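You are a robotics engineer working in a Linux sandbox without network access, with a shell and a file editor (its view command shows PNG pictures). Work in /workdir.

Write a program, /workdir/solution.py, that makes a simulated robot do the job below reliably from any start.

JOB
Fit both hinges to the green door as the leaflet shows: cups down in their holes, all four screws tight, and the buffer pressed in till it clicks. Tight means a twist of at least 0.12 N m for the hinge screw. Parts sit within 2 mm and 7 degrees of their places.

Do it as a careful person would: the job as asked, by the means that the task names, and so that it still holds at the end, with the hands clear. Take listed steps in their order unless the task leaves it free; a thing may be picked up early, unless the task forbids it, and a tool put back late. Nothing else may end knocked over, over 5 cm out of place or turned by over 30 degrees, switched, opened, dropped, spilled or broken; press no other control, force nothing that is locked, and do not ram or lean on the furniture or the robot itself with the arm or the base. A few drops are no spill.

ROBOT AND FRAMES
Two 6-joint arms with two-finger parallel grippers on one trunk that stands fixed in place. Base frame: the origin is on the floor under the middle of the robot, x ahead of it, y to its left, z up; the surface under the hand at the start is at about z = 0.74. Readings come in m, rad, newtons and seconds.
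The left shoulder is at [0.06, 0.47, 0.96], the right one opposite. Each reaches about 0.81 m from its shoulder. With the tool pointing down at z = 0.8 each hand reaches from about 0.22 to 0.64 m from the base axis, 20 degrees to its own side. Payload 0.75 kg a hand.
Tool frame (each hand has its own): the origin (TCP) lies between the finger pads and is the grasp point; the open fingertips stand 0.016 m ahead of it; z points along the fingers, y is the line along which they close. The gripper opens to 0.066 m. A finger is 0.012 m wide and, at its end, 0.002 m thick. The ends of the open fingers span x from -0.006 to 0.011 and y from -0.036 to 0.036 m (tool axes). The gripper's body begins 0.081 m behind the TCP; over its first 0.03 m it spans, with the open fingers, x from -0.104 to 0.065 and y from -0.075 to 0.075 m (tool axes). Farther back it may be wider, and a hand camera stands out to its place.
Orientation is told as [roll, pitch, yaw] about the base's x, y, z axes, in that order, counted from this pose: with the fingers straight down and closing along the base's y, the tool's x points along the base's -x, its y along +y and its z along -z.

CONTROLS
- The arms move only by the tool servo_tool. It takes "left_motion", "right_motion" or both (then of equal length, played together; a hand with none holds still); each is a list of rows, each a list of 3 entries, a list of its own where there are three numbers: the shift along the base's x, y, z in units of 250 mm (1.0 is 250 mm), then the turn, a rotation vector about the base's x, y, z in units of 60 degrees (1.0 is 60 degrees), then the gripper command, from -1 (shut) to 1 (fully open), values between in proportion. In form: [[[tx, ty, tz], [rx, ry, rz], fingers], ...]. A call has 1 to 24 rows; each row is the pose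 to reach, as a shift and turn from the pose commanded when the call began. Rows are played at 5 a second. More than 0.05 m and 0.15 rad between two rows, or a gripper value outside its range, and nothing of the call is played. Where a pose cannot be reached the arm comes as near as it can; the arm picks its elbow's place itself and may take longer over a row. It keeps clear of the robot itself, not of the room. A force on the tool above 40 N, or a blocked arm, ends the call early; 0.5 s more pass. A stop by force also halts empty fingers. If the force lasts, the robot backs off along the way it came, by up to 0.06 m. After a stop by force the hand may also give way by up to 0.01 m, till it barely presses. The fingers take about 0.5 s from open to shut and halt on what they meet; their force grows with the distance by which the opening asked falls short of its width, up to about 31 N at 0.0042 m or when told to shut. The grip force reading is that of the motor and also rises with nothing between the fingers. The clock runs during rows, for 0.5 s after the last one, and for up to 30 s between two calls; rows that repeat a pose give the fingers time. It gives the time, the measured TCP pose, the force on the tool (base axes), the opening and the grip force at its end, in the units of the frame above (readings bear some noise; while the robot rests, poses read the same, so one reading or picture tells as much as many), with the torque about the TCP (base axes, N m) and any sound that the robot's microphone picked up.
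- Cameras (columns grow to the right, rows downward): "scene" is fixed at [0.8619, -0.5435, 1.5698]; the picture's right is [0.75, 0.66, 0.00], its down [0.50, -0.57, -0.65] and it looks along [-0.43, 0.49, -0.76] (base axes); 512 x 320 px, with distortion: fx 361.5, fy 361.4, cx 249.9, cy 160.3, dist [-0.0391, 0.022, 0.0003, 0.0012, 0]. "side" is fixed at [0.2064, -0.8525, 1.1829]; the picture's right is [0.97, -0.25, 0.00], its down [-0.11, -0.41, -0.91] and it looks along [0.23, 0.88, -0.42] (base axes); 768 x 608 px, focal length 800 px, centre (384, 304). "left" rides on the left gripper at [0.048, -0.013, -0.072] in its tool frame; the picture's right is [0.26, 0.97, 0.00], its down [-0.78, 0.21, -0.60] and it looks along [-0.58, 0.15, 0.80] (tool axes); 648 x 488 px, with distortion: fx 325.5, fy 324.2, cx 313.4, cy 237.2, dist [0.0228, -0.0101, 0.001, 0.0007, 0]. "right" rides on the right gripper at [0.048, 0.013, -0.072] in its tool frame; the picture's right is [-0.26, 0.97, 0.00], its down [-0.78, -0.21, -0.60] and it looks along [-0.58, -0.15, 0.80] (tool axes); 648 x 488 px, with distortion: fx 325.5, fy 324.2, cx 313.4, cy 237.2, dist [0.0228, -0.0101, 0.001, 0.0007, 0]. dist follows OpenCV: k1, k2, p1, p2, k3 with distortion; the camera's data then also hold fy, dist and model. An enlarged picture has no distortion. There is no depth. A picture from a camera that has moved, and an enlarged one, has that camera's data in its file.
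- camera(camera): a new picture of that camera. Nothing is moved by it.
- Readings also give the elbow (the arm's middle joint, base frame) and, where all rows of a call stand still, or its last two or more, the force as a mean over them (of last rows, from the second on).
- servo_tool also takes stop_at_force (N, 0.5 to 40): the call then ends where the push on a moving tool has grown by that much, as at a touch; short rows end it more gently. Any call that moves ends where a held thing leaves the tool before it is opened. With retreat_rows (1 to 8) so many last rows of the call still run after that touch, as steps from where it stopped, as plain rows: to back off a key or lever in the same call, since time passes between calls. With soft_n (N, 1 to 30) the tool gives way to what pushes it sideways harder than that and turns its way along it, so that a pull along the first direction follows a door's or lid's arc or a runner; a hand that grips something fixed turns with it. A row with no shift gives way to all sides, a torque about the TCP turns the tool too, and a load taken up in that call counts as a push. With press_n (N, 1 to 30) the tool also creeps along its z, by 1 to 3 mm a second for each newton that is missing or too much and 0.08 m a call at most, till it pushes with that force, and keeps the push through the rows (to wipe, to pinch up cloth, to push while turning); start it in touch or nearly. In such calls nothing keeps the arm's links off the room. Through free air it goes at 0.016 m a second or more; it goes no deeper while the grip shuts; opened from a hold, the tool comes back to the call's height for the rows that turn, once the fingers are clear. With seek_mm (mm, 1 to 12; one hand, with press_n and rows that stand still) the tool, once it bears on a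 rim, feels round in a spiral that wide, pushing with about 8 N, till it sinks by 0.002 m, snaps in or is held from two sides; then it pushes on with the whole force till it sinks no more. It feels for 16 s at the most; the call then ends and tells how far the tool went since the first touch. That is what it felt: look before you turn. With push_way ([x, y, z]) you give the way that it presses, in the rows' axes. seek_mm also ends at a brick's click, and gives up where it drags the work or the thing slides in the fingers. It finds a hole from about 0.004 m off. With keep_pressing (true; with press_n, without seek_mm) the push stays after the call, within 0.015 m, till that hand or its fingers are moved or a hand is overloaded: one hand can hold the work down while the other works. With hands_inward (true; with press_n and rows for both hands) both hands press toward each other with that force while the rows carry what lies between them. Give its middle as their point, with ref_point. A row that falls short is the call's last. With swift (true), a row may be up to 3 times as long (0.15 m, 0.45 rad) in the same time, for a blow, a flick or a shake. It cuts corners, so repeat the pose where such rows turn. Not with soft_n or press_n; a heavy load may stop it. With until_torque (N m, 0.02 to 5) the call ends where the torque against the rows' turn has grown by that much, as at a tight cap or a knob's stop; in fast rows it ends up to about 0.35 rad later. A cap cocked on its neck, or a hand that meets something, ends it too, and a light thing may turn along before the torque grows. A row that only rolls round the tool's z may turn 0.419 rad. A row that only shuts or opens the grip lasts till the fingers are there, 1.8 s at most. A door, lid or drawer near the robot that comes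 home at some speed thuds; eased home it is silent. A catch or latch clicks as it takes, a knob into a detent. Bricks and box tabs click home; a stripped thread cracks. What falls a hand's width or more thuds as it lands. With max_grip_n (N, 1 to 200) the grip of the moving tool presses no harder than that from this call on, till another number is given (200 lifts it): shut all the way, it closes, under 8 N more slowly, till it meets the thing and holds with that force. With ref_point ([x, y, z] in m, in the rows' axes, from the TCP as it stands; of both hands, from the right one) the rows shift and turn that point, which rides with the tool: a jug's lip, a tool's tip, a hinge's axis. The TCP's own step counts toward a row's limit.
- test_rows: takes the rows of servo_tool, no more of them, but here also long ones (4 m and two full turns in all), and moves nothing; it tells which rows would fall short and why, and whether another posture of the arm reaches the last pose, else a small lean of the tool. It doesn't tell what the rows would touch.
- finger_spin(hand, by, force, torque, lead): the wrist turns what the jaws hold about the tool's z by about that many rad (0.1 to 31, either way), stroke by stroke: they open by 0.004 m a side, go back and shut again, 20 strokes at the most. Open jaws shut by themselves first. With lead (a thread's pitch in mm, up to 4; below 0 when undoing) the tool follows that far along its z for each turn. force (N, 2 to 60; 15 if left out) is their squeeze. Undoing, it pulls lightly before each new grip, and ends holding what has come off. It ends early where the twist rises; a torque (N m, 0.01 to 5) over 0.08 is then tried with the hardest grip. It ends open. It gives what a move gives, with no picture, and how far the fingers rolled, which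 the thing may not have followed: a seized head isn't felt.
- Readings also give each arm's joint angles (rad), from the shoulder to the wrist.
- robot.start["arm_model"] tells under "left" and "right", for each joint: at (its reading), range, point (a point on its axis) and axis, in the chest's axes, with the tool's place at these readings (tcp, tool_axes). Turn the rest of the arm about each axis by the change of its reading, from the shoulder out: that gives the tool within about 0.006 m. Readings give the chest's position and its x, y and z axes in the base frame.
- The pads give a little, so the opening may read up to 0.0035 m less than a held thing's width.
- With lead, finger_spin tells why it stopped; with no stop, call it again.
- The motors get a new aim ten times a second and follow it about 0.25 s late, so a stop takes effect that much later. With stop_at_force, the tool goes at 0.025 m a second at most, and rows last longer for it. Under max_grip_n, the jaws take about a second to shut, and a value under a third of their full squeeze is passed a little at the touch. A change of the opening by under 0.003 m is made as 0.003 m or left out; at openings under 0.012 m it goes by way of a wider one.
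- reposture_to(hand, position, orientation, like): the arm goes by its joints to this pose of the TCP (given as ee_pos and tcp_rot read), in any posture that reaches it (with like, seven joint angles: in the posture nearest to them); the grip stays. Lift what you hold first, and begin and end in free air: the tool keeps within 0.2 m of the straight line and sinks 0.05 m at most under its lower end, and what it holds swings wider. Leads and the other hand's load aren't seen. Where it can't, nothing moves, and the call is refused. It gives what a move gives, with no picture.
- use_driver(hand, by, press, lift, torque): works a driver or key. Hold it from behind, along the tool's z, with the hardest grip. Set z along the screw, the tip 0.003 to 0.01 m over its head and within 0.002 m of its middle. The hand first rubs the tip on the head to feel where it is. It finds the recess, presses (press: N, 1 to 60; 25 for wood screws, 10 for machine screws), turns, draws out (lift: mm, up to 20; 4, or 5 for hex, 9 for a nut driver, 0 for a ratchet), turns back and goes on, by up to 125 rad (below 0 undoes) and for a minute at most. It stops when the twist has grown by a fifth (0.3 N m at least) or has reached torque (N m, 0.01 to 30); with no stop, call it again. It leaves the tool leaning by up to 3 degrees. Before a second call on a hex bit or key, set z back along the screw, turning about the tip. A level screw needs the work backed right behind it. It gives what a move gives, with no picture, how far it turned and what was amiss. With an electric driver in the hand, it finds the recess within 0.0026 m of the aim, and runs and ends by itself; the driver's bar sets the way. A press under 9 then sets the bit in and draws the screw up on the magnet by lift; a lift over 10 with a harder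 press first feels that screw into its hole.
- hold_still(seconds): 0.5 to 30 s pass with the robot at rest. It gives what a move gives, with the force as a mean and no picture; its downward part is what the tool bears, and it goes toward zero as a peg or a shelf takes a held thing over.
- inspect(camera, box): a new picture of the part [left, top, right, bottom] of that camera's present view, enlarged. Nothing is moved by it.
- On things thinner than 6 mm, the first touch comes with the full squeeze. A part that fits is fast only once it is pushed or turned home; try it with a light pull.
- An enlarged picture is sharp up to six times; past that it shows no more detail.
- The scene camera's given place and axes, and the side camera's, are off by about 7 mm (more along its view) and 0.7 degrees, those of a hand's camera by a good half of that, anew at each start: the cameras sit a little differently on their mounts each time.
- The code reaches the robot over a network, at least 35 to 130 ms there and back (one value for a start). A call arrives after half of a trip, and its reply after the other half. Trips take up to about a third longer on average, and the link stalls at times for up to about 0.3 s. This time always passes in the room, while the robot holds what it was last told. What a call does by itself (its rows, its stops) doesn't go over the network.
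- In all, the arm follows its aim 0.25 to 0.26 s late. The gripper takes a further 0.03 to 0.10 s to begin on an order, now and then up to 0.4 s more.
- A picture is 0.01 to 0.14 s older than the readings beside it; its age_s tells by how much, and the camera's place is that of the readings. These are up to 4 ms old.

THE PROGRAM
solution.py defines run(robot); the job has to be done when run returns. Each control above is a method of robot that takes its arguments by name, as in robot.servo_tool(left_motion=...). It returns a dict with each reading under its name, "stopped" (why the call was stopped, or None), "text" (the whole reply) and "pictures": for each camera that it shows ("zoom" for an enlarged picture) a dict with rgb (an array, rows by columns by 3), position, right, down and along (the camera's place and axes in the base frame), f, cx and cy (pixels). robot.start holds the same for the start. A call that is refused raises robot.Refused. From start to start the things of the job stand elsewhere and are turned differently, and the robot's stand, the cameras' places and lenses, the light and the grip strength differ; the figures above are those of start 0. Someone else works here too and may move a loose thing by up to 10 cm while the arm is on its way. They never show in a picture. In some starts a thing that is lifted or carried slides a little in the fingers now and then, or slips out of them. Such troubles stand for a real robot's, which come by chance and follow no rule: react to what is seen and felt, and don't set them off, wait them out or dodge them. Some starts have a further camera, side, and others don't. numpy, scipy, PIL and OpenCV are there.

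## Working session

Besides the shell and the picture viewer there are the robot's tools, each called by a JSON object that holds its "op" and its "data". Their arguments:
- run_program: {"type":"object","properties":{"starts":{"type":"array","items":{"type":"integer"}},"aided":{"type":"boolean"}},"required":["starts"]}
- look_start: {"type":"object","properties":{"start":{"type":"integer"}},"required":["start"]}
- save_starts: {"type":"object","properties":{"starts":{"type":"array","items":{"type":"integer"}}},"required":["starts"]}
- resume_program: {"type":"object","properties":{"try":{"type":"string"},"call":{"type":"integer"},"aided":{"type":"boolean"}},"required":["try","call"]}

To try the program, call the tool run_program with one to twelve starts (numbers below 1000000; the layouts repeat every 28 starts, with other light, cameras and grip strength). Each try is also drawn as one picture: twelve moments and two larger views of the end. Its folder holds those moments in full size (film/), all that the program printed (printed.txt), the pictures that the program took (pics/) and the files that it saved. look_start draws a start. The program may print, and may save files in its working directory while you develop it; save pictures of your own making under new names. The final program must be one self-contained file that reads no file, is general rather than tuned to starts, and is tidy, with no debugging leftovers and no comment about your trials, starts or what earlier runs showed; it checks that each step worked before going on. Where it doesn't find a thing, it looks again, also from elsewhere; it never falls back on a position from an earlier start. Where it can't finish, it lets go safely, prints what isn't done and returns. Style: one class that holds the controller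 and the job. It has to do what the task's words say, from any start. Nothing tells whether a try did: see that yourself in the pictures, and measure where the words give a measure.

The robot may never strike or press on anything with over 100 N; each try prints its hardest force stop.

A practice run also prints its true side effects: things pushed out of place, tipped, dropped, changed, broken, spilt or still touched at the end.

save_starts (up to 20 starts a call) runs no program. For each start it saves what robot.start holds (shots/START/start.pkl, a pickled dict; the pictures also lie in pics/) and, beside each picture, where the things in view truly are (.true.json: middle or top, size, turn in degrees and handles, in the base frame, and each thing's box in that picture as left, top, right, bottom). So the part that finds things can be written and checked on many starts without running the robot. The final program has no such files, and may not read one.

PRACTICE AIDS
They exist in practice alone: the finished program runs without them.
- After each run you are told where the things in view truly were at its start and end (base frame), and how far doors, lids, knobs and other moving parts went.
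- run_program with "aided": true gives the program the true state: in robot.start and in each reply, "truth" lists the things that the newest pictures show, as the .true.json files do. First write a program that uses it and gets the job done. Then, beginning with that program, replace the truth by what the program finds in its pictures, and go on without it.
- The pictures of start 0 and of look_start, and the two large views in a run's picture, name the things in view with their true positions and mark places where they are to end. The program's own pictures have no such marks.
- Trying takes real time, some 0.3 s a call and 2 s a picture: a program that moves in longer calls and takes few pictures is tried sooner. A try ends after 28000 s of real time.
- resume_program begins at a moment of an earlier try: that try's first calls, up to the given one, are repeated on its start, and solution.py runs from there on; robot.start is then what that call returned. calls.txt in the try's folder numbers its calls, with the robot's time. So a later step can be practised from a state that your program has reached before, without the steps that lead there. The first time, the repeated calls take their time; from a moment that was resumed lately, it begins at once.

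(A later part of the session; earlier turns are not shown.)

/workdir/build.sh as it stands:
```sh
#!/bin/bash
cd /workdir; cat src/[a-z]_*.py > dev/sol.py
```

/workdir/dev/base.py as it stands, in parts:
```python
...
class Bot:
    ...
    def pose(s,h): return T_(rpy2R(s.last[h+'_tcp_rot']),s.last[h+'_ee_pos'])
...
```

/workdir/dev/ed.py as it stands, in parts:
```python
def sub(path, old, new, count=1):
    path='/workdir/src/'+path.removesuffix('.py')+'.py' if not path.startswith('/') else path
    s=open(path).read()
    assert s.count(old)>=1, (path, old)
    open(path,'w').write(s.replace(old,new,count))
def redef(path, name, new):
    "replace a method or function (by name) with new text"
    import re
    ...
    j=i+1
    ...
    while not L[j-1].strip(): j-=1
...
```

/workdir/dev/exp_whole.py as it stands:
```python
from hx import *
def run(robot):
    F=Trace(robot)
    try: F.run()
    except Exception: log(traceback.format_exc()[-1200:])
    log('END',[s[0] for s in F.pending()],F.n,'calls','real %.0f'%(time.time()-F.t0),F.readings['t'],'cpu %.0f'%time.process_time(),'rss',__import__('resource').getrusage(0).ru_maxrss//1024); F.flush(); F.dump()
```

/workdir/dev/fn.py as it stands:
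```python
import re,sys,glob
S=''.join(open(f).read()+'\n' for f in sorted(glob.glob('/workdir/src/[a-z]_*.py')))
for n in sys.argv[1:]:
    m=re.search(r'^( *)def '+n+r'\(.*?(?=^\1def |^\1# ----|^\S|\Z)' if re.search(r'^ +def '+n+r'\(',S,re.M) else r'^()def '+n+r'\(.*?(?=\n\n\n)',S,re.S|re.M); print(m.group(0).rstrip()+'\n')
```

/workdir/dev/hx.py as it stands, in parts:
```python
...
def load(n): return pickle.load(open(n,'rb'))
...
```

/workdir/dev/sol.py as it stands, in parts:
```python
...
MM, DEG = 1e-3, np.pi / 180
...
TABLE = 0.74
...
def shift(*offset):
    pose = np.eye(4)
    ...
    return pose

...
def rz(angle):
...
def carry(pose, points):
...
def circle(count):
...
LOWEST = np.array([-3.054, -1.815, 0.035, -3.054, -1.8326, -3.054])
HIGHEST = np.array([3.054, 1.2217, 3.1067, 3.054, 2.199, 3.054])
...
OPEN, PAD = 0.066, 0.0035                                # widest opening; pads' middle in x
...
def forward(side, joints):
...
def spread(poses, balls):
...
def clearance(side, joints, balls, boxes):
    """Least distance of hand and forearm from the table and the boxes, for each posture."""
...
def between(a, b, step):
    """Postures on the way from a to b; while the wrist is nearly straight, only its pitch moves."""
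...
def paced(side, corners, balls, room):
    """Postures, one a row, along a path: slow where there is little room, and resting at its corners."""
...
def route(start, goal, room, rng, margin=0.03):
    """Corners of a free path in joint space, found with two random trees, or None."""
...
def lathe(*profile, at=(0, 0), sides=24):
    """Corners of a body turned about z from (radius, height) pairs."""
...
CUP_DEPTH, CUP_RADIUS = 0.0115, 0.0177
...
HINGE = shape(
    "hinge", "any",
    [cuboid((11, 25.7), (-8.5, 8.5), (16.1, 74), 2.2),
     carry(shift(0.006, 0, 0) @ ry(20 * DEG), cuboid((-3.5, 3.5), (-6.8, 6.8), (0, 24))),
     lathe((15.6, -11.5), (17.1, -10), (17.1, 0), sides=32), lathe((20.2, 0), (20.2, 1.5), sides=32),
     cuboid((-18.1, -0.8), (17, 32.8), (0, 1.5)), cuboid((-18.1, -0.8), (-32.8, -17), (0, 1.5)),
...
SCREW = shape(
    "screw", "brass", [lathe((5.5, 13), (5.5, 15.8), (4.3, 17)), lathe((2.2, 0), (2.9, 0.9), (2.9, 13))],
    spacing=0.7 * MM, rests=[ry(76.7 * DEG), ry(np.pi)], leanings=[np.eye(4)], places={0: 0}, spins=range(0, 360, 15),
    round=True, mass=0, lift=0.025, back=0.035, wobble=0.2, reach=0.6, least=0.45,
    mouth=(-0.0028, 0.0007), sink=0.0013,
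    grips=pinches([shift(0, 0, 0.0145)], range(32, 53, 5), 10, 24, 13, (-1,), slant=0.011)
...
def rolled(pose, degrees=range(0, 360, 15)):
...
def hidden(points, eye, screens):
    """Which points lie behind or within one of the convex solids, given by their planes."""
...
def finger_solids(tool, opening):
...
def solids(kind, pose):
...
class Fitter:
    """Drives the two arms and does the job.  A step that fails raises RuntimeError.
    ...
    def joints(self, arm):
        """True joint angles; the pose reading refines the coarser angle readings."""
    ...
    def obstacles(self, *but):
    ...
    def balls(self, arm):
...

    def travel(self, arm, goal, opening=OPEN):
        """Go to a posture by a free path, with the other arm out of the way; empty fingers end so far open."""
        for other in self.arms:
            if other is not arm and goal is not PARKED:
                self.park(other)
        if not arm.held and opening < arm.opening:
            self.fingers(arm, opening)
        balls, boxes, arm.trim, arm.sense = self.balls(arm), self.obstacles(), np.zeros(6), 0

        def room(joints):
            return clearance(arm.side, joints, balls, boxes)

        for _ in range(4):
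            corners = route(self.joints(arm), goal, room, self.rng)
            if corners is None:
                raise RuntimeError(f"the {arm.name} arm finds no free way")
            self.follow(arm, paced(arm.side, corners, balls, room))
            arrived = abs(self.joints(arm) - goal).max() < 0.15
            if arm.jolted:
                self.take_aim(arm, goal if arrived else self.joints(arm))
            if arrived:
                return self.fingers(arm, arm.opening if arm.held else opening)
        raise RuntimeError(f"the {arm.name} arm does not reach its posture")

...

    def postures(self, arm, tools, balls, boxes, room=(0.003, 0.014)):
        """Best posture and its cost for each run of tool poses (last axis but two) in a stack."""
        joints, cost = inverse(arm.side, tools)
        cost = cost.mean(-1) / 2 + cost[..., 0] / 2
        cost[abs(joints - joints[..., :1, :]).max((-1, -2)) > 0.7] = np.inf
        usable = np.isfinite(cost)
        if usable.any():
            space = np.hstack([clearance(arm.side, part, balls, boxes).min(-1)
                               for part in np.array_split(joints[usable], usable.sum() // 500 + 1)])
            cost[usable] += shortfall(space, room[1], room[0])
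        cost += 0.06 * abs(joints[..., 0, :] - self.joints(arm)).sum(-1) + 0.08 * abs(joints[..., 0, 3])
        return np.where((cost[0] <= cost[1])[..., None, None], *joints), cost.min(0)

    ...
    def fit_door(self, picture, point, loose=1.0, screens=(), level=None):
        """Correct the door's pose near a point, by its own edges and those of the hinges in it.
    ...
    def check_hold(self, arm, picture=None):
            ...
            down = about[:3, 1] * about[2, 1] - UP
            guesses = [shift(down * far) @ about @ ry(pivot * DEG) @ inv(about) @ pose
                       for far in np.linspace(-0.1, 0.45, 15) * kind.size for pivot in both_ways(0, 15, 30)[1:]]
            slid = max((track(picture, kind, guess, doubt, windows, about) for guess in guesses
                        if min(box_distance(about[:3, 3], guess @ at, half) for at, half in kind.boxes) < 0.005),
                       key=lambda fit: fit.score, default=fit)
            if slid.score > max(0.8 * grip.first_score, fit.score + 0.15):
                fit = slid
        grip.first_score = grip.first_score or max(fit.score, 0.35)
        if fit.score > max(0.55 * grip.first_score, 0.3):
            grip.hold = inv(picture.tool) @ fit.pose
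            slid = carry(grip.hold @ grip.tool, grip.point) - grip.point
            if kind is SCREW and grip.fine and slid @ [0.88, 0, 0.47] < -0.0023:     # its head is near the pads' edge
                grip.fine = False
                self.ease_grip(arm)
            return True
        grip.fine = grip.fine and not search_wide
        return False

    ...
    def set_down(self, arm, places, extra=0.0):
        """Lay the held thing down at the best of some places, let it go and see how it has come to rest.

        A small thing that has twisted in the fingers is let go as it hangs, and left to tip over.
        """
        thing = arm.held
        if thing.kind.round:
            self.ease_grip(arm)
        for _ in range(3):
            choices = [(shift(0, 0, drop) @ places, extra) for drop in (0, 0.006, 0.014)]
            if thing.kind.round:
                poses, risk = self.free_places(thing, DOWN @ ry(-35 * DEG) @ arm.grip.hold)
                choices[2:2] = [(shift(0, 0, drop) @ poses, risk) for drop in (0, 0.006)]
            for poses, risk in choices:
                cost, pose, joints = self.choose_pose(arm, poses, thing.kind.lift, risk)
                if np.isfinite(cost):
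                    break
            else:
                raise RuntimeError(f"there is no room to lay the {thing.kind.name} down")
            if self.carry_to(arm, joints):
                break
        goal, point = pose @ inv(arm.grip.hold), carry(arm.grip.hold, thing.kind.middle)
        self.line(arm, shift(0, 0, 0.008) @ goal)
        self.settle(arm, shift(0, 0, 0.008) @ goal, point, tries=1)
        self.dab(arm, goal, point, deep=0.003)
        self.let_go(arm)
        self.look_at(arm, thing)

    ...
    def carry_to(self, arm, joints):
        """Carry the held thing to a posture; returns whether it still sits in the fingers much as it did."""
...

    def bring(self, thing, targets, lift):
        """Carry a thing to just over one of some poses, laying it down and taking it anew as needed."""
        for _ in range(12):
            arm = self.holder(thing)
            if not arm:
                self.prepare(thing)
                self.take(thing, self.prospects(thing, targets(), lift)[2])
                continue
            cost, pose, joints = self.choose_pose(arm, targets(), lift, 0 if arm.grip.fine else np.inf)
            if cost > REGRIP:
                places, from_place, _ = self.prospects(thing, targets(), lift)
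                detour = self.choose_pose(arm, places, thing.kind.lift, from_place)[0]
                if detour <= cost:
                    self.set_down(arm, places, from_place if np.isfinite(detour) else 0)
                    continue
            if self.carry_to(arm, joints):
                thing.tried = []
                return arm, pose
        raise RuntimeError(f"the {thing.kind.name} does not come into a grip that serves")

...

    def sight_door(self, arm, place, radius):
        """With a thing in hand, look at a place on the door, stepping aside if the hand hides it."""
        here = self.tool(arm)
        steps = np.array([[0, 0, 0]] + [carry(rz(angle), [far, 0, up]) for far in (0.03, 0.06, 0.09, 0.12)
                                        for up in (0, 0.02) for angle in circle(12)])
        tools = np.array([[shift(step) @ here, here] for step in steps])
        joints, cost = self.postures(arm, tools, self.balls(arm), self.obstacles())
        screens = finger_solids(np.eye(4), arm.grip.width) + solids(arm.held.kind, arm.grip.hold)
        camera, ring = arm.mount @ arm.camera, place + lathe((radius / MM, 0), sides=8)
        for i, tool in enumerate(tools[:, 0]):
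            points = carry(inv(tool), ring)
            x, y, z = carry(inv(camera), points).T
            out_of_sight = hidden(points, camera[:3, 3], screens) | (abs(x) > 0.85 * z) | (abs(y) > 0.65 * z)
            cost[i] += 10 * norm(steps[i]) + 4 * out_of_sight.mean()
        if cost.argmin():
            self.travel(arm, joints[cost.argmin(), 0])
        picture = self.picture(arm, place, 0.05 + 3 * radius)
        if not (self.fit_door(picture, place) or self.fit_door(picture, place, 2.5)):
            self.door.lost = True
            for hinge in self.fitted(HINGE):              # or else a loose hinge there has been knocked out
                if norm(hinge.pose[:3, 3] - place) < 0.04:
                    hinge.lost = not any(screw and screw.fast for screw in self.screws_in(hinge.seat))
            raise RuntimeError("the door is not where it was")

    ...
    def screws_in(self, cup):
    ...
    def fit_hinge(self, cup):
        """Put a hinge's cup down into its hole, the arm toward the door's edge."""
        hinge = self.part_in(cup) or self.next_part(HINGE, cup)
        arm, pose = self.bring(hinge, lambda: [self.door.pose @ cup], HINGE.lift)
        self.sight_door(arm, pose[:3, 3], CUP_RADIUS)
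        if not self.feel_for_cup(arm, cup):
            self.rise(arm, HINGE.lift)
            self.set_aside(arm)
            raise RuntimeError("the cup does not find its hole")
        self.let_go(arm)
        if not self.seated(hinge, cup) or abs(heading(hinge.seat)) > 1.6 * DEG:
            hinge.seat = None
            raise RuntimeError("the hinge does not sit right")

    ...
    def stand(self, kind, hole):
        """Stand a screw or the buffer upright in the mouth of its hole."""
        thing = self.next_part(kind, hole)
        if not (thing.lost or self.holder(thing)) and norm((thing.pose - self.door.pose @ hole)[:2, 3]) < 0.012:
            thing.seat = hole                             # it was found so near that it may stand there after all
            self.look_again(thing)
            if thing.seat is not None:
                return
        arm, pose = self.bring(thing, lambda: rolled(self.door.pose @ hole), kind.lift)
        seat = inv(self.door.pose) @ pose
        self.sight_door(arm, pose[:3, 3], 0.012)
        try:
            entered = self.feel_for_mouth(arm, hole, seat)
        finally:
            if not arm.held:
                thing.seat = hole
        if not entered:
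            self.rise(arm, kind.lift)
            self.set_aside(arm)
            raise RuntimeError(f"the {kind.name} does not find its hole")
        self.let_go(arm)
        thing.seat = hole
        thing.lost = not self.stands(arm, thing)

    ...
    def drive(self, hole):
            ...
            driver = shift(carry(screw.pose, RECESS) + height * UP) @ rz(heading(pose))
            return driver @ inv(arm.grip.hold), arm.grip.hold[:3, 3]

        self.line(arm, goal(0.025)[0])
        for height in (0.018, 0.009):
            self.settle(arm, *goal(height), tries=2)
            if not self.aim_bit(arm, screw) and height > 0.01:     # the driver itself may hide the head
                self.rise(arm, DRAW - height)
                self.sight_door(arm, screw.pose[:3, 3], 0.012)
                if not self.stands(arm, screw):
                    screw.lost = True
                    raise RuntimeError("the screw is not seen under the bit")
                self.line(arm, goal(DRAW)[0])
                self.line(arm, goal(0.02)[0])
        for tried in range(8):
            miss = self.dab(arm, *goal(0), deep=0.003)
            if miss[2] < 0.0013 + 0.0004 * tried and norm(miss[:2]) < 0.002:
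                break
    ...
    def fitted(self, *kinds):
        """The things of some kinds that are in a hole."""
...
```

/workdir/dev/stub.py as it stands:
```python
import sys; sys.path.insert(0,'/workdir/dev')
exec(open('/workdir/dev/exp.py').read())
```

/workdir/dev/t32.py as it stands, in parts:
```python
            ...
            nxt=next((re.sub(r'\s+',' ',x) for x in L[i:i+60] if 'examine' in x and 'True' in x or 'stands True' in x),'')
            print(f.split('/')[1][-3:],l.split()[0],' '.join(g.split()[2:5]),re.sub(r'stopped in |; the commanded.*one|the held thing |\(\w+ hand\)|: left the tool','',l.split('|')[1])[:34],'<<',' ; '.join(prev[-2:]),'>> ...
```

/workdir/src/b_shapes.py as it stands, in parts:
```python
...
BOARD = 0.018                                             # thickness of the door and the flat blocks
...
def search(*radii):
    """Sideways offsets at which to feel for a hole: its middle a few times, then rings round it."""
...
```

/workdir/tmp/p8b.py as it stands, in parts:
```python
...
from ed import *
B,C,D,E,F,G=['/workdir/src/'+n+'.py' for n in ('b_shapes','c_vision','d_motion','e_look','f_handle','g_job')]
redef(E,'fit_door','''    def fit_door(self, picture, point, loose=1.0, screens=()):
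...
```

```bash
cd /workdir; for p in 053_start46:322 056_start81:493 058_start73:641 062_start159:374 064_start200:392 067_start291:695; do r=${p%:*}; n=${p#*:}; echo "== $r"; grep -n "^ *$n FAIL" runs/$r/log.txt | head -1 | cut -d: -f1 | { read k; sed -n "$((k-7)),$((k+8))p" runs/$r/log.txt | grep -v " door " | sed 's/  */ /g; s/stopped in //; s/; the commanded.*one//' | cut -c1-150; }; done
```

```text
== 053_start46
318 tip [-11.8 -1.7 0. ] ([0.592, 0.136, 0.767], 18)
319 dab [-2.4 0.8 -1.2] deep 0 
320 dab [0.4 1.2 0.6] deep 0 
321 hold True 0.59 w 10.1 [-2.9 -5.3 -0.5] [ 1.3 -0.9 -0.9] pic 76
321 tip [ 0.8 -0.7 5.8] ([0.604, 0.138, 0.773], 6)
322 FAIL the screw left the fingers | ('row 8 (left hand): the held thing left the tool', 0.0, 0.0659)
323 STEP see whether a screw is in its hole look_again t=742 real=685
325 take_aim False
327 stands False 0.00 [0. 0.] [0. 0. 0.] ([0.571, 0.157, 0.766], 180) pic 77
329 stands False 0.00 [0. 0.] [0. 0. 0.] ([0.571, 0.157, 0.766], 180) pic 78
329 STEP set screw 4 stand t=752 real=696
331 examine screw [604. 135. 761.] False 0.30
== 056_start81
489 tip [-11.9 0.5 -0. ] ([0.601, -0.134, 0.767], 5)
490 dab [-2.8 -0.5 0.7] deep 0 
491 dab [ 1. -1.2 -0. ] deep 0 
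492 hold True 0.63 w 9.5 [ 0.7 -5.9 -1.7] [ 1.4 -0.4 -0.9] pic 100
492 tip [ 0.4 -0.1 4. ] ([0.614, -0.136, 0.77], 5)
493 FAIL the screw left the fingers | ('row 8 (right hand): the held thing left the tool', 0.0658, 0.0)
494 STEP see whether a screw is in its hole look_again t=1164 real=1092
496 take_aim False
498 stands False 0.00 [ 0. -0.] [-0. -0. -0.] ([0.614, -0.184, 0.766], 0) pic 101
500 stands False 0.03 [-0. -0.1] [-0. 0. -0.] ([0.614, -0.184, 0.766], 0) pic 102
500 STEP set screw 2 stand t=1173 real=1105
502 examine screw [ 613. -138. 761.] False 0.29
== 058_start73
637 tip [-16.9 -0.3 0. ] ([0.5, -0.047, 0.767], 6)
638 dab [-2.1 0.6 -0.2] deep 0 
639 dab [ 0.2 -0.3 0.6] deep 0 
640 hold True 0.51 w 9.5 [ 2.7 2. -3.8] [ 0.3 -0.1 4.1] pic 158
640 tip [-0.7 -0.7 5.2] ([0.518, -0.047, 0.772], 5)
641 FAIL the screw left the fingers | ('row 8 (right hand): the held thing left the tool', 0.066, 0.0)
642 STEP see whether a screw is in its hole look_again t=1674 real=1830
644 take_aim False
646 stands False 0.00 [0. 0.] [ 0. -0. 0.] ([0.57, -0.027, 0.744], 77) pic 159
648 stands False 0.00 [-0. -0.] [-0. 0. -0.] ([0.57, -0.027, 0.744], 77) pic 160
648 STEP set screw 1 stand t=1683 real=1840
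650 examine screw [517. -50. 761.] False 0.41
== 062_start159
370 tip [-18.5 0.6 -0. ] ([0.634, -0.089, 0.767], 2)
371 dab [-0.1 0.5 1.7] deep 0 
372 dab [ 0.6 -0.2 0.4] deep 0 
373 hold True 0.71 w 9.5 [-0.2 -3.1 0.4] [0.1 0. 3.2] pic 86
373 tip [ 0.3 -0.2 5. ] ([0.653, -0.091, 0.772], 0)
374 FAIL the screw left the fingers | ('row 8 (right hand): the held thing left the tool', 0.066, 0.0)
375 STEP see whether a screw is in its hole look_again t=885 real=1057
377 take_aim False
379 stands False 0.36 [-0.9 1.3] [-0. 0.5 0.2] ([0.66, -0.086, 0.763], 85) pic 87
391 stands False 0.06 [2.2 0.6] [-0. -0.2 -0.1] ([0.66, -0.086, 0.763], 85) pic 90
== 064_start200
388 tip [-17.9 0.5 -0. ] ([0.586, -0.091, 0.767], 4)
389 dab [0.6 1.2 0.7] deep 0 
390 dab [-0.7 -0.3 2.4] deep 0 
391 hold True 0.69 w 9.6 [-0.2 -3.6 -0.2] [0.5 0.6 1.5] pic 92
391 tip [-0.5 0.4 7.1] ([0.603, -0.092, 0.774], 4)
392 FAIL the screw left the fingers | ('row 8 (right hand): the held thing left the tool', 0.066, 0.0)
393 STEP see whether a screw is in its hole look_again t=912 real=940
395 take_aim False
397 stands False 0.00 [-0. -0.] [-0. 0. -0.] ([0.603, -0.14, 0.766], 0) pic 93
406 stands False 0.01 [-0. -0.2] [-0.1 0. -0. ] ([0.603, -0.14, 0.766], 0) pic 96
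== 067_start291
691 tip [-17.1 -3.1 -0. ] ([0.494, 0.142, 0.767], 1)
692 dab [-0.9 1.1 0.2] deep 0 
693 dab [ 1.7 -0. 1.1] deep 0 
694 hold True 0.61 w 9.8 [-1.9 -0.6 1.3] [-2. -0. 0.9] pic 148
694 tip [ 1.5 -0.8 5.8] ([0.512, 0.145, 0.773], 1)
695 FAIL the screw left the fingers | ('row 9 (left hand): the held thing left the tool', 0.0, 0.0659)
696 STEP see whether a screw is in its hole look_again t=1605 real=2026
698 take_aim False
700 stands False 0.00 [-0. -0.2] [-0.1 0. -0. ] ([0.512, 0.114, 0.764], 77) pic 149
709 stands False 0.08 [ 0.3 -0.3] [-0. -0. -0.] ([0.512, 0.114, 0.764], 77) pic 152
```

```bash
cd /workdir; sed -n 95,175p src/a_geometry.py; python dev/fn.py look_from_above view_cost 2>/dev/null | head -60
```

```text
LOWEST = np.array([-3.054, -1.815, 0.035, -3.054, -1.8326, -3.054])
HIGHEST = np.array([3.054, 1.2217, 3.1067, 3.054, 2.199, 3.054])
JOINT_AXES = (2, 1, 1, 2, 1, 2)
MASSES = ((0.8, (0.02, 0, 0.2)), (0.32, (0, 0, 0.1)), (0.41, (0, 0, 0.05)),
          (0.12, (0, 0, 0.05)), (0.6, (-0.015, 0, -0.095)))
GIVE = np.array([3, 3.05, 2.8, 5, 5, 5]) * 1e-3          # rad per N m at each joint
PARKED = np.array([0.1, -0.9, 2.3, 0.0, 1.3, 0.0])
DOWN = ry(np.pi)                                         # the tool with its fingers down
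CAMERA = {"left": twist([-0.5439, -0.4187, 1.2643, 0.04828, -0.01277, -0.07266]),
          "right": twist([-0.4485, -0.5827, 1.7593, 0.04824, 0.01277, -0.07203])}
OPEN, PAD = 0.066, 0.0035                                # widest opening; pads' middle in x
BODY = [(shift(-0.03, 0, 0.805), np.array([0.22, 0.66, 0.035]))] + [
    (shift(0.06, y, 0.9), np.array([0.08, 0.08, 0.1])) for y in (-0.47, 0.47)]


def senses(side):
    return np.array([-side, 1, 1, -side, 1, -side])


def frames(side, joints):
    """Poses of the six links for any stack of joint angles; the last one is the tool."""
    angles = np.asarray(joints) * senses(side)
    origins = (SHOULDER * [1, side, 1], 0 * UP, ELBOW, 0.2 * UP, 0.1 * UP, HAND * UP)
    pose, poses = np.eye(4), []
    for j, (axis, origin) in enumerate(zip(JOINT_AXES, origins)):
        link = np.tile(shift(origin), angles.shape[:-1] + (1, 1))
        a, b = (axis + 1) % 3, (axis + 2) % 3
        link[..., a, a] = link[..., b, b] = np.cos(angles[..., j])
        link[..., b, a] = np.sin(angles[..., j])
        link[..., a, b] = -link[..., b, a]
        pose = pose @ link
        poses.append(pose)
    return poses


def forward(side, joints):
    return frames(side, joints)[-1]


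def jacobian(side, joints, point=(0, 0, 0), link=5):
    poses = np.array(frames(side, joints))
    axes = poses[range(6), :3, JOINT_AXES] * senses(side)[:, None]
    axes[link + 1:] = 0
    return np.hstack([np.cross(axes, carry(poses[link], point) - poses[:, :3, 3]), axes]).T


def gravity(side, joints, load):
    """Torque of the arm's own weight and its load about each joint."""
    masses = [*enumerate(MASSES, 1), (5, (load, (0, 0, 0)))]
    return sum(-9.81 * m * jacobian(side, joints, at, link)[2] for link, (m, at) in masses)


def nearest(side, tool, joints):
    """Joint angles for a tool pose close to the given ones."""
    for _ in range(6):
        jac = jacobian(side, joints)
        error = offset(forward(side, joints), tool)
        joints = joints + np.linalg.solve(jac.T @ jac + 1e-6 * np.eye(6), jac.T @ error)
    return joints


def inverse(side, tools):
    """Both wrist postures for a stack of tool poses, and how awkward each one is."""
    x, y, z = np.moveaxis(tools[..., :3, 3] - HAND * tools[..., :3, 2] - SHOULDER * [1, side, 1], -1, 0)
    upper, waist = norm(ELBOW), np.arctan2(y, x)
    bend = np.arccos(np.clip((x * x + y * y + z * z - upper ** 2 - FOREARM ** 2) / (2 * upper * FOREARM), -1, 1))
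    lift = np.arctan2(np.hypot(x, y), z) - np.arctan2(FOREARM * np.sin(bend), upper + FOREARM * np.cos(bend))
    c, s, cp, sp = np.cos(waist), np.sin(waist), np.cos(lift + bend), np.sin(lift + bend)
    forearm = np.stack([c * cp, s * cp, -sp, -s, c, 0 * c, c * sp, s * sp, cp], -1).reshape(x.shape + (3, 3))
    m = forearm @ tools[..., :3, :3]
    joints = np.array([np.stack([waist, lift - ELBOW_SET, bend + ELBOW_SET,
                                 np.arctan2(k * m[..., 1, 2], k * m[..., 0, 2]),
                                 k * np.arccos(np.clip(m[..., 2, 2], -1, 1)),
                                 np.arctan2(k * m[..., 2, 1], -k * m[..., 2, 0])], -1)
                       for k in (1, -1)]) * senses(side)
    room = (np.minimum(joints - LOWEST, HIGHEST - joints) + [0, 0.1, 1, 0, 0, 0]).min(-1)
    strain = (shortfall(bend, 1.0, 0.4) * 2 + shortfall(np.pi - bend, 0.9, 0.5)
              + shortfall(room, 0.4, 0.14) + shortfall(abs(joints[..., 4]), 0.5, 0.22))
    return joints, strain


    def look_from_above(self, point, tilts=(10, 0, 25, 40, 55), closest=0.22, **options):
        """Bring the best placed camera over a point; returns its arm."""
        views = [(*self.viewpoint(arm, point, distance, tilts, **options), arm, extra)
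                 for arm in self.arms if not arm.held
                 for distance, extra in ((closest, 0), (closest + 0.08, 0.4), (0.42, 1))]
        cost, joints, arm, _ = min(views, key=lambda view: view[0] + view[3] + 0.5 * view[2].parked)
        if not np.isfinite(cost):
            raise RuntimeError("a place cannot be seen from anywhere")
        self.travel(arm, joints)
        return arm
```

```bash
cd /workdir; cat > dev/t44.py <<'EOF'
import re,glob,sys
sys.path.insert(0,'/workdir/dev')
from hx import *
def cases():
    out=[]
    for f in sorted(glob.glob('runs/06*/stop*.pkl')):
        st=load(f)
        if 'left the tool' not in st.text or len(st.path)<6: continue
        if norm(st.balls[:,:3],axis=1)[st.balls[:,3]==0].max()>0.12: continue
        st.name=f.split('/')[1][-3:]+' '+str(st.n); out.append(st)
    return out
def route2(start, goal, room, rng, risk=None, margin=0.03):
    corners=route(start,goal,room,rng)
    ends = np.array([start, goal])
    tight = room(ends) - 0.002
    def slack(joints):
        needed = (tight + 0.09 * abs(joints[:, None] - ends).max(2)).min(1)
        return room(joints) - np.minimum(needed, margin)
    def free(a,b): return (slack(between(a,b,0.02))>0).all()
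    def cost(a,b):
        return risk(between(a,b,0.08)).mean()*norm(b-a)
    while len(corners)<K:
        i=np.argmax(norm(np.diff(corners,axis=0),axis=1)); p=between(corners[i],corners[i+1],0.02)
        ok=abs(p[:,4])>0.26; 
        k=np.argmin(abs(np.arange(len(p))-len(p)/2)+1000*~ok)
        corners.insert(i+1,p[k])
    for count in range(N):
        i=1+count%(len(corners)-2)
        a,here,b=corners[i-1:i+2]
        size=rng.choice([0.03,0.07,0.15,0.3],(M,1))
        trials=here+size*(rng.normal(0,1,(M,6))*[.4,.6,.8,1.5,1,1.5]+rng.normal(0.5,1,(M,1))*(a-here)+rng.normal(0.5,1,(M,1))*(b-here))
        trials=trials[(trials>LOWEST+.15).all(1)&(trials<HIGHEST-.15).all(1)&(abs(trials[:,4])>.26)&(trials[:,2]>.6)&(trials[:,2]<2.75)]
        if not len(trials): continue
        trials=trials[slack(trials)>0]
        now=cost(a,here)+cost(here,b)
        costs=[cost(a,t)+cost(t,b) for t in trials]
        for k in np.argsort(costs)[:4]:
            if costs[k]<now and free(a,trials[k]) and free(trials[k],b):
                corners[i]=trials[k]; break
    return corners
if __name__=='__main__':
  K,N,M=map(int,sys.argv[1:4]); tot=[]
  for st in cases():
    room=lambda j: clearance(st.side,j,st.balls,st.boxes)
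    door=st.boxes[0][0]; xm=door[0,3]-0.02
    def risk(j):
        x,_,z=forward(st.side,j)[:,:3,3].T
        return 1+((x-xm)/0.1)**2+((z-TABLE-BOARD)/0.06)**2
    rng=np.random.default_rng(0); goal=st.path[-1]
    old=route(st.q0,goal,room,rng)
    if old is None: print(st.name,'none'); continue
    t=time.process_time(); new_=route2(st.q0,goal,room,np.random.default_rng(0),risk); t=time.process_time()-t
    o=[]
    for c in (old,new_):
        rows=np.array(paced(st.side,c,st.balls,room)); P=forward(st.side,rows)[:,:3,3]
        o+=[len(rows),1e3*(P[:,2].max()-.758),1e3*(P[:,2].mean()-.758),1e3*P[:,0].max(),risk(rows).sum()]
    tot.append(o+[t])
    if len(sys.argv)>4: print(st.name,np.round(o).astype(int),'%.1f'%t)
  print(np.mean(tot,0).round(1))
EOF
python dev/t44.py 5 60 24 v
```

```text
122 459 [ 35 234 131 558 249  32  64  56 558  68] 2.6
157 91 [ 36 288 129 686 304  45 114  84 658 173] 1.6
t90 405 [ 26 226 116 589 154  24  70  52 585  47] 1.3
131 140 [ 16 181 132 659 110  20 109 103 659  93] 0.8
165 149 [ 20 235 150 678 184  30 120 109 678 167] 0.8
159 443 [ 17 121  78 589  55  24  58  52 585  48] 1.3
193 180 [ 13 215 155 601 120  13 113 110 594  72] 0.9
193 433 [ 27 188  98 566 126  30  65  53 566  59] 1.7
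193 483 [ 35 206 136 628 303  43  63  50 577  85] 2.0
t92 112 [ 15 128  76 512  54  14  54  47 509  35] 1.0
t92 208 [ 12 208 154 634 104  14 102 102 630  66] 0.8
t92 500 [ 16 212 148 636 135  12 106 102 627  58] 0.8
204 199 [ 14 194 142 465  99  17 111 106 454  75] 0.9
221 201 [ 44 292 183 654 569  47 112 103 605 206] 2.3
221 221 [ 45 249 138 708 481  49 192 107 604 300] 3.1
221 308 [ 24 166  92 642 141  28  61  47 629  66] 2.0
221 417 [ 69 199 167 660 776  56 109  61 608 136] 5.3
263 577 [ 50 315 203 656 786  53 116 106 656 288] 1.9
263 840 [ 43 317 201 648 675  44 122 107 648 239] 1.5
265 110 [ 23 104  91 474  78  27  83  70 447  72] 1.3
265 355 [ 19 173 100 597  87  19  58  54 589  40] 0.8
265 710 [ 39 227 133 614 319  35  78  48 606  73] 2.7
265 84 [ 35 249 128 662 297  35 143  70 662 138] 1.6
267 1045 [ 20 161  91 559  82  20  65  56 559  44] 1.4
267 1066 [ 45 240 150 591 404  39  78  58 510  84] 2.8
267 108 [ 13 217 156 612 113  15 112 107 605  72] 0.7
267 1091 [ 40 164 114 559 218  38  60  52 559  74] 1.7
267 266 [ 45 279 196 602 617  40  66  58 602  87] 1.7
267 324 [ 46 279 196 602 631  42  59  54 602  85] 1.9
267 460 [ 12 211 154 618 103  13 106 104 611  63] 0.8
267 546 [ 22 139  81 557  81  26  66  51 553  55] 1.6
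291 765 [ 18 162 107 480  92  23  82  52 480  44] 1.0
293 447 [ 33 273 168 651 425  36 141 116 643 288] 1.7
294 343 [ 23 207 110 599 134  24  63  53 599  55] 1.6
294 363 [ 43 149  81 454 212  44  76  58 505  98] 2.5
300 553 [ 24 145  81 543  83  31  62  44 518  51] 1.6
[ 29.4 209.7 132.3 598.4 261.2  30.6  90.5  73.9 585.6 102.9   1.7]
```

```bash
cd /workdir; cat > tmp/e1.py <<'EOF'
import sys; sys.path.insert(0,'/workdir/dev')
from ed import *
redef('a_geometry','route','''def passable(ends, room, margin=0.03):
    """A test of which postures have room enough; less is asked of those near the two ends of a path."""
    tight = room(ends) - 0.002
    return lambda joints: room(joints) > np.minimum((tight + 0.09 * abs(joints[:, None] - ends).max(2)).min(1), margin)


def corner(joints):
    """Postures moved clear of the joints' limits, and of a straight elbow or wrist."""
    joints = np.clip(joints, LOWEST + 0.15, HIGHEST - 0.15)
    joints[..., 2] = np.clip(joints[..., 2], 0.6, 2.75)
    joints[..., 4] = np.copysign(np.maximum(abs(joints[..., 4]), 0.3), joints[..., 4])
    return joints


def route(start, goal, roomy, rng):
    """Corners of a free path in joint space, found with two random trees, or None."""
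    def free(a, b):
        return roomy(between(a, b, 0.02)).all()

    def branch(tree, i):
        return [] if i < 0 else branch(tree, tree[i][1]) + [tree[i][0]]

    if free(start, goal):
        return [start, goal]
    trees = [[(start, -1)], [(goal, -1)]]
    for count in range(1200):
        scatter = rng.normal(0, 0.15 + count / 1000, 6) * [0.5, 1, 1, 1, 1, 1] - [0, 0.15, 0.1, 0, 0, 0]
        new = corner(start + (goal - start) * rng.random() + scatter)
        for second, tree in enumerate(trees[::1 - 2 * (count % 2)]):
            i = np.argmin(norm([node - new for node, _ in tree], axis=1))
            step = new - tree[i][0]
            new = new if second else corner(tree[i][0] + step * min(1, 0.6 / abs(step).max()))
            if not free(tree[i][0], new):
                break
            tree.append((new, i))
        else:
            path = branch(trees[0], len(trees[0]) - 1) + branch(trees[1], len(trees[1]) - 1)[-2::-1]
            corners = [0]
            while corners[-1] < len(path) - 1:
                i = corners[-1]
                corners.append(next(j for j in range(len(path) - 1, i, -1) if j == i + 1 or free(path[i], path[j])))
            return [path[i] for i in corners]
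    return None


def safer(corners, roomy, risk, rng):
    """A free path with its corners moved about, by trial, until little risk is run along it."""
    def cost(*stops):
        return sum(risk(between(a, b, 0.08)).mean() * norm(b - a) for a, b in zip(stops, stops[1:]))

    corners = list(corners)
    while len(corners) < 5:
        i = norm(np.diff(corners, axis=0), axis=1).argmax()
        path = between(*corners[i:i + 2], 0.02)
        corners.insert(i + 1, path[(abs(np.linspace(-1, 1, len(path))) + 50 * norm(corner(path) - path, axis=1)).argmin()])
    for count in range(60):
        i = 1 + count % (len(corners) - 2)
        before, here, after = corners[i - 1:i + 2]
        steps = rng.normal(0, [0.4, 0.6, 0.8, 1.5, 1, 1.5], (24, 6))
        steps += rng.normal(0.5, 1, (24, 2)) @ [before - here, after - here]
        trials = corner(here + steps * rng.choice([0.03, 0.07, 0.15, 0.3], (24, 1)))
        for trial in sorted([here, *trials[roomy(trials)]], key=lambda trial: cost(before, trial, after))[:4]:
            if trial is here or roomy(np.vstack([between(before, trial, 0.02), between(trial, after, 0.02)])).all():
                corners[i] = trial
                break
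    return corners
''')
sub('d_motion','''            corners = route(self.joints(arm), goal, room, self.rng)
            if corners is None:
                raise RuntimeError(f"the {arm.name} arm finds no free way")
''','''            roomy = passable(np.array([self.joints(arm), goal]), room)
            corners = route(self.joints(arm), goal, roomy, self.rng)
            if corners is None:
                raise RuntimeError(f"the {arm.name} arm finds no free way")
            if arm.held:
                corners = safer(corners, roomy, lambda joints: self.risk(arm, joints), self.rng)
''')
sub('d_motion','''    def travel(self, arm, goal, opening=OPEN):
''','''    def risk(self, arm, joints):
        """How bad a drop would be from each posture: least from low down, and far from the edges of door and table."""
        kind, middle = arm.held.kind, self.door.pose[0, 3] - 0.02 - self.drawn[0] / 2
        load = spread(forward(arm.side, joints) @ arm.grip.hold, kind.hull)
        height = load[..., 2].min(-1) - TABLE - BOARD - 0.35 * kind.size
        return 2 + ((load[..., 0].mean(-1) - middle) / 0.1) ** 2 + (height / 0.05) ** 2

    def travel(self, arm, goal, opening=OPEN):
''')
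sub('d_motion','''    def postures(self, arm, tools, balls, boxes, room=(0.003, 0.014)):''','''    def postures(self, arm, tools, balls, boxes, room=(0.003, 0.014), near=None):''')
sub('d_motion','''        cost += 0.06 * abs(joints[..., 0, :] - self.joints(arm)).sum(-1) + 0.08 * abs(joints[..., 0, 3])
''','''        near = self.joints(arm) if near is None else near
        cost += 0.06 * abs(joints[..., 0, :] - near).sum(-1) + 0.08 * abs(joints[..., 0, 3])
''')
sub('f_handle','''    def bring(self, thing, targets, lift):
        """Carry a thing to just over one of some poses, laying it down and taking it anew as needed."""
''','''    def bring(self, thing, targets, lift, radius=0):
        """Carry a thing to just over one of some poses, laying it down and taking it anew as needed.

        With a radius, it stops where the camera has that much of the door round the place in sight.
        """
''')
sub('f_handle','''            if self.carry_to(arm, joints):
                thing.tried = []
''','''            if self.carry_to(arm, self.vantage(arm, joints, pose[:3, 3], radius) if radius else joints):
                thing.tried = []
''')
redef('f_handle','sight_door','''    def vantage(self, arm, posture, place, radius):
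        """A posture near a given one in which neither the hand nor its load hides a place on the door."""
        here = forward(arm.side, posture)
        steps = np.array([[0, 0, 0]] + [carry(rz(angle), [far, 0, up]) for far in (0.03, 0.06, 0.09, 0.12)
                                        for up in (0, 0.02) for angle in circle(12)])
        tools = np.array([[shift(step) @ here, here] for step in steps])
        joints, cost = self.postures(arm, tools, self.balls(arm), self.obstacles(), near=posture)
        cost[abs(joints[:, 1] - posture).max(1) > 0.5] = np.inf
        screens = finger_solids(np.eye(4), arm.grip.width) + solids(arm.held.kind, arm.grip.hold)
        camera, ring = arm.mount @ arm.camera, place + lathe((radius / MM, 0), sides=8)
        for i, tool in enumerate(tools[:, 0]):
            points = carry(inv(tool), ring)
            x, y, z = carry(inv(camera), points).T
            out_of_sight = hidden(points, camera[:3, 3], screens) | (abs(x) > 0.85 * z) | (abs(y) > 0.65 * z)
            cost[i] += 10 * norm(steps[i]) + 4 * out_of_sight.mean()
        return joints[cost.argmin(), 0] if cost.argmin() else posture

    def sight_door(self, arm, place, radius):
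        """With a thing in hand, see just where a place on the door is."""
        picture = self.picture(arm, place, 0.05 + 3 * radius)
        if not (self.fit_door(picture, place) or self.fit_door(picture, place, 2.5)):
            self.door.lost = True
            for hinge in self.fitted(HINGE):              # or else a loose hinge there has been knocked out
                if norm(hinge.pose[:3, 3] - place) < 0.04:
                    hinge.lost = not any(screw and screw.fast for screw in self.screws_in(hinge.seat))
            raise RuntimeError("the door is not where it was")
''')
sub('g_job','lambda: [self.door.pose @ cup], HINGE.lift)','lambda: [self.door.pose @ cup], HINGE.lift, CUP_RADIUS)')
sub('g_job','lambda: rolled(self.door.pose @ hole), kind.lift)','lambda: rolled(self.door.pose @ hole), kind.lift, 0.012)')
sub('g_job','''                self.sight_door(arm, screw.pose[:3, 3], 0.012)
''','''                self.travel(arm, self.vantage(arm, self.joints(arm), screw.pose[:3, 3], 0.012))
                self.sight_door(arm, screw.pose[:3, 3], 0.012)
''')
EOF
python tmp/e1.py && ./build.sh; awk 'length>120' dev/sol.py; python dev/astdiff.py versions/v1.py dev/sol.py; grep -n "route(" src/*.py
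```

```text
        corners.insert(i + 1, path[(abs(np.linspace(-1, 1, len(path))) + 50 * norm(corner(path) - path, axis=1)).argmin()])
['route', 'C.travel', 'C.postures', 'C.bring', 'C.sight_door', 'C.fit_hinge', 'C.stand', 'C.drive', 'passable', 'corner', 'safer', 'C.risk', 'C.vantage']
unused ['__init__']
src/a_geometry.py:248:def route(start, goal, roomy, rng):
src/d_motion.py:159:            corners = route(self.joints(arm), goal, roomy, self.rng)
```

```bash
cd /workdir; cat > tmp/e2.py <<'EOF'
import sys; sys.path.insert(0,'/workdir/dev')
from ed import *
sub('a_geometry','''        corners.insert(i + 1, path[(abs(np.linspace(-1, 1, len(path))) + 50 * norm(corner(path) - path, axis=1)).argmin()])
''','''        off_middle, awkward = abs(np.linspace(-1, 1, len(path))), norm(corner(path) - path, axis=1)
        corners.insert(i + 1, path[np.argmin(off_middle + 50 * awkward)])
''')
EOF
python tmp/e2.py && ./build.sh; cat > dev/t45.py <<'EOF'
import re,glob,sys
sys.path.insert(0,'/workdir/dev')
from hx import *
tot=[]
for f in sorted(glob.glob('runs/0[56]*/stop*.pkl')):
    st=load(f)
    if len(st.path)<8 or not (st.balls[:,3]==0).any(): continue
    hull=st.balls[st.balls[:,3]==0][:,:3]; size=norm(np.ptp(hull,axis=0))
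    if (size>0.18)!=(len(sys.argv)>1): continue
    F=Fitter.__new__(Fitter); F.door=Record(pose=st.boxes[0][0]); F.drawn=np.zeros(3)
    arm=Record(side=st.side,held=Record(kind=Record(hull=hull,size=size)),grip=Record(hold=np.eye(4)))
    room=lambda j: clearance(st.side,j,st.balls,st.boxes)
    rng=np.random.default_rng(0); goal=st.path[-1]; roomy=passable(np.array([st.q0,goal]),room)
    old=route(st.q0,goal,roomy,rng)
    if old is None: print(f,'none'); continue
    t=time.process_time(); new_=safer(old,roomy,lambda j:F.risk(arm,j),rng); t=time.process_time()-t
    o=[]
    for c in (old,new_):
        rows=np.array(paced(st.side,c,st.balls,room)); P=spread(forward(st.side,rows),hull); h=P[...,2].min(1)-.758
        o+=[len(rows),1e3*h.max(),1e3*h.mean(),1e3*P[...,0].mean(1).max(),1e3*room(rows).mean()]
    tot.append(o+[t])
    if len(sys.argv)>1: print(f[5:17],np.round(o).astype(int),'%.1f'%t,np.array(new_)[:,4].round(1))
print(len(tot),np.mean(tot,0).round(1),np.max(tot,0).round(1))
EOF
python dev/t45.py; python dev/t45.py d
```

```text
64 [ 29.1 175.7  92.9 598.1  87.6  31.5  55.8  37.1 585.2  36.2   1.7] [ 69.  388.5 187.3 709.7 175.7  64.  247.   96.9 708.2  56.9   5. ]
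054_start51/ [ 14  98  49 751  35  20  98  59 756  30] 1.2 [-0.7 -0.8 -0.8 -0.9 -0.9]
054_start51/ [ 11  98  57 698  38  15  98  66 703  49] 1.0 [-0.8 -0.8 -0.9 -0.9 -0.9]
054_start51/ [ 15 177 106 668  79  13  98  57 664  37] 1.1 [-0.8 -0.9 -0.9 -0.9 -0.9]
054_start51/ [ 11 211 145 764  65  13  93  84 764  33] 1.0 [-0.7 -0.8 -0.7 -0.7 -0.7]
055_start52/ [ 32 141  91 604  76  38  98  76 597  65] 1.6 [-0.4 -0.3  0.4  1.   1.2]
055_start52/ [ 26 129  89 603  76  32  98  79 603  72] 1.4 [0.8 0.8 0.9 1.  1. ]
057_start56/ [ 29 353 192 641 166  32  98  78 617  74] 1.5 [1.  1.1 1.1 1.  0.8]
062_start159 [ 31 221 113 600  96  30  99  76 600  60] 1.2 [1.1 1.1 1.1 1.  1. ]
064_start174 [ 27 186 104 611  85  30  96  78 595  65] 1.2 [0.4 0.8 1.5 1.7 1.7]
066_start270 [ 21  97  59 498  50  25  97  76 498  68] 1.1 [1.  1.  1.2 1.4 1.4]
10 [ 21.7 171.2 100.5 643.8  76.7  24.8  97.2  73.  639.7  55.2   1.2] [ 32.  353.2 192.1 764.1 166.4  38.   98.5  83.9 764.1  73.5   1.6]
```

```bash
cd /workdir; cat > dev/t46.py <<'EOF'
import re,glob,sys
import numpy as np
R=[]
for f in sorted(sum([glob.glob(f'runs/{r}*/log.txt') for r in sys.argv[1:]],[])):
    L=open(f,errors='ignore').read().split('\n')
    scr=False; hold=None; q=None
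    for i,l in enumerate(L[:-3]):
        if ' STEP ' in l: scr='set screw' in l
        if ' grip screw' in l: arm=l.split()[3]; g=l
        if not scr: continue
        m=re.search(r'hold (True|False) \S+ w (\S+) \[(.*?)\] \[(.*?)\]',l)
        if m: hold=(float(m[2]),np.array(m[3].split(),float),np.array(m[4].split(),float))
        m=re.search(r' tip \[(.*?)\] \(\[(.*?)\], (\d+)\)',l)
        if m and hold is not None:
            tip=np.array(m[1].split(),float)
            if tip[2]<3: continue
            lost='left the fingers' in L[i+1]
            d=re.search(r'dab \[(.*?)\] deep 0.001',L[i+1])
            if not lost and not d: continue
            R.append([lost,int(m[3]),arm=='right',hold[0],*hold[1],*hold[2],*tip])
R=np.array(R,float); np.set_printoptions(linewidth=200,suppress=True,precision=1)
print(len(R),R[:,0].sum()); print('      tilt right w rx ry rz x y z tx ty tz')
print('mean',R[:,1:].mean(0)); print('sd  ',R[:,1:].std(0)); print(R[R[:,0]>0][:,1:])
print(np.bincount(R[:,1].astype(int)))
EOF
python dev/t46.py 053 054 055 056 057 058 059 06
```

```text
301 7.0
      tilt right w rx ry rz x y z tx ty tz
mean [ 2.9  0.5  9.6 -0.2 -2.9 -0.2 -0.7  0.1  1.1  0.2 -0.2  5.3]
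sd   [6.1 0.5 0.2 3.  3.9 2.3 1.1 0.3 1.2 1.9 1.4 2.8]
[[ 6.   0.  10.1 -2.9 -5.3 -0.5  1.3 -0.9 -0.9  0.8 -0.7  5.8]
 [ 5.   1.   9.5  0.7 -5.9 -1.7  1.4 -0.4 -0.9  0.4 -0.1  4. ]
 [ 5.   1.   9.5  2.7  2.  -3.8  0.3 -0.1  4.1 -0.7 -0.7  5.2]
 [ 3.   0.   9.6  1.3 -4.4 -1.1 -1.   0.1  0.7  1.7 -3.   8.2]
 [ 0.   1.   9.5 -0.2 -3.1  0.4  0.1  0.   3.2  0.3 -0.2  5. ]
 [ 4.   1.   9.6 -0.2 -3.6 -0.2  0.5  0.6  1.5 -0.5  0.4  7.1]
 [ 1.   0.   9.8 -1.9 -0.6  1.3 -2.  -0.   0.9  1.5 -0.8  5.8]]
[26 99 57 46 32 16  7  4  4  2  1  3  1  0  0  0  0  0  0  0  0  1  0  0  0  0  0  0  0  0  0  0  1  0  0  0  0  0  0  0  0  0  0  0  0  0  0  0  0  0  0  0  0  0  0  0  0  0  0  0  0  0  0  0  0  0
  0  0  0  0  0  0  0  0  0  0  0  0  0  0  0  0  0  0  0  0  0  0  0  0  0  0  0  0  0  1]
```

```bash
cd /workdir; cat > dev/t47.py <<'EOF'
import re,glob,sys,collections
import numpy as np
np.set_printoptions(linewidth=200,suppress=True,precision=1)
R=[]
for f in sorted(sum([glob.glob(f'runs/{r}*/log.txt') for r in sys.argv[1:]],[])):
    L=open(f,errors='ignore').read().split('\n')
    cur=None
    for i,l in enumerate(L):
        m=re.search(r' grip (\w+) (\w+) (\w+) z \[(.*?)\].* q \[(.*?)\]',l)
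        if m: cur=dict(run=f[5:17],arm=m[2],z=np.array(m[4].split(),float),holds=[],tips=[],lost=False,axis=None) if m[1]=='screw' and m[3]=='fine' else None; cur and R.append(cur)
        if not cur: continue
        if ' STEP ' in l or 'set down' in l: cur=None; continue
        m=re.search(r'hold True \S+ w (\S+) \[(.*?)\] \[(.*?)\]',l)
        if m: cur['holds'].append(np.array(m[3].split(),float))
        m=re.search(r' tip \[(.*?)\]',l)
        if m and cur['holds']: cur['tips'].append((np.array(m[1].split(),float),cur['holds'][-1]))
        if 'left the fingers' in l: cur['lost']=True
        m=re.search(r'dab \[(.*?)\] deep 0.002',l)
        if m and not cur['holds']: cur['miss']=np.array(m[1].split(),float)
R=[r for r in R if r['holds'] and 'miss' in r]
n=np.array([.88,0,.47])
seen=collections.Counter()
for r in R: r['lying']=None
H=np.array([r['holds'][0] for r in R]); M=np.array([r['miss'] for r in R]); Z=np.array([r['z'] for r in R])
print(len(R),'first hold',H.mean(0),H.std(0),'miss',M.mean(0),M.std(0))
for key in sorted({tuple(z) for z in Z.round(2).tolist()}):
    k=(Z.round(2)==key).all(1)
    if k.sum()>4: print(key,k.sum(),H[k].mean(0),H[k].std(0),'n %.1f %.1f'%((H[k]@n).mean(),(H[k]@n).std()),'missz',M[k,2].mean().round(1))
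G=collections.defaultdict(list)
for r in R: G[r['run'],r['arm']].append(r['holds'][0]@n)
G=[np.array(g) for g in G.values() if len(g)>2]
print('between',np.std([g.mean() for g in G]).round(2),'within',np.sqrt(np.mean([g.var(ddof=1) for g in G])).round(2))
T=[r for r in R if len(r['tips'])>1]
A=np.array([[r['holds'][0]@n,r['tips'][0][1]@n,r['tips'][1][1]@n] for r in T]); print(len(T),A.mean(0),A.std(0),np.std(A[:,1]-A[:,0]).round(2),np.std(A[:,2]-A[:,1]).round(2))
print('corr with miss z',np.corrcoef(H@n,M[:,2])[0,1].round(2))
EOF
python dev/t47.py 056 057 058 059 06
```

```text
311 first hold [-0.8  0.1  0.8] [1.1 0.3 1.1] miss [ 0.3 -0.1  1.3] [0.5 0.6 1.4]
(0.53, -0.21, -0.82) 8 [-0.9  0.1  1.4] [0.9 0.2 1. ] n -0.1 0.6 missz 1.8
(0.53, 0.0, -0.85) 159 [-0.8  0.1  0.5] [1.1 0.3 1.2] n -0.5 1.0 missz 1.1
(0.6, 0.0, -0.8) 77 [-0.8  0.1  0.8] [1.1 0.3 1. ] n -0.3 1.0 missz 1.3
(0.67, 0.0, -0.74) 28 [-1.   0.2  1.5] [0.7 0.3 0.9] n -0.2 0.6 missz 1.9
(0.73, 0.0, -0.68) 12 [-1.1  0.2  1.4] [0.6 0.1 1.2] n -0.3 0.6 missz 1.6
(0.79, 0.0, -0.62) 9 [-1.   0.2  2. ] [0.8 0.3 1. ] n 0.1 0.7 missz 2.0
between 0.59 within 0.79
248 [-0.2 -0.1 -0.1] [0.9 1.  1. ] 0.4 0.23
corr with miss z -0.2
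```

```bash
cd /workdir; cat > tmp/e3.py <<'EOF'
import sys; sys.path.insert(0,'/workdir/dev')
from ed import *
sub('f_handle','''        grip.first_score = grip.first_score or max(fit.score, 0.35)
''','''        just_taken, grip.first_score = not grip.first_score, grip.first_score or max(fit.score, 0.35)
''')
sub('f_handle','''            slid = carry(grip.hold @ grip.tool, grip.point) - grip.point
            if kind is SCREW and grip.fine and slid @ [0.88, 0, 0.47] < -0.0023:     # its head is near the pads' edge
                grip.fine = False
''','''            outward = (carry(grip.hold @ grip.tool, grip.point) - grip.point) @ [0.88, 0, 0.47]
            shallow = just_taken and outward > 0.0004 + 0.0003 * len(arm.held.tried)
            if kind is SCREW and grip.fine and (shallow or outward < -0.0023):       # its head is near the pads' edge
                grip.fine = False
''')
EOF
python tmp/e3.py && ./build.sh; awk 'length>120' dev/sol.py; python -m pyflakes dev/sol.py 2>/dev/null; cp dev/exp_whole.py dev/exp.py; cp dev/stub.py solution.py
grep -n "score" src/*.py | grep -n "thing.score\|door.score\|held.score\|driver.score\|block.score\|hinge.score" | head
```

```text
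27:src/e_look.py:250:        thing.score = score
30:src/e_look.py:258:        thing.lost = not self.on_table(middle) or thing.score < sure and not (
```

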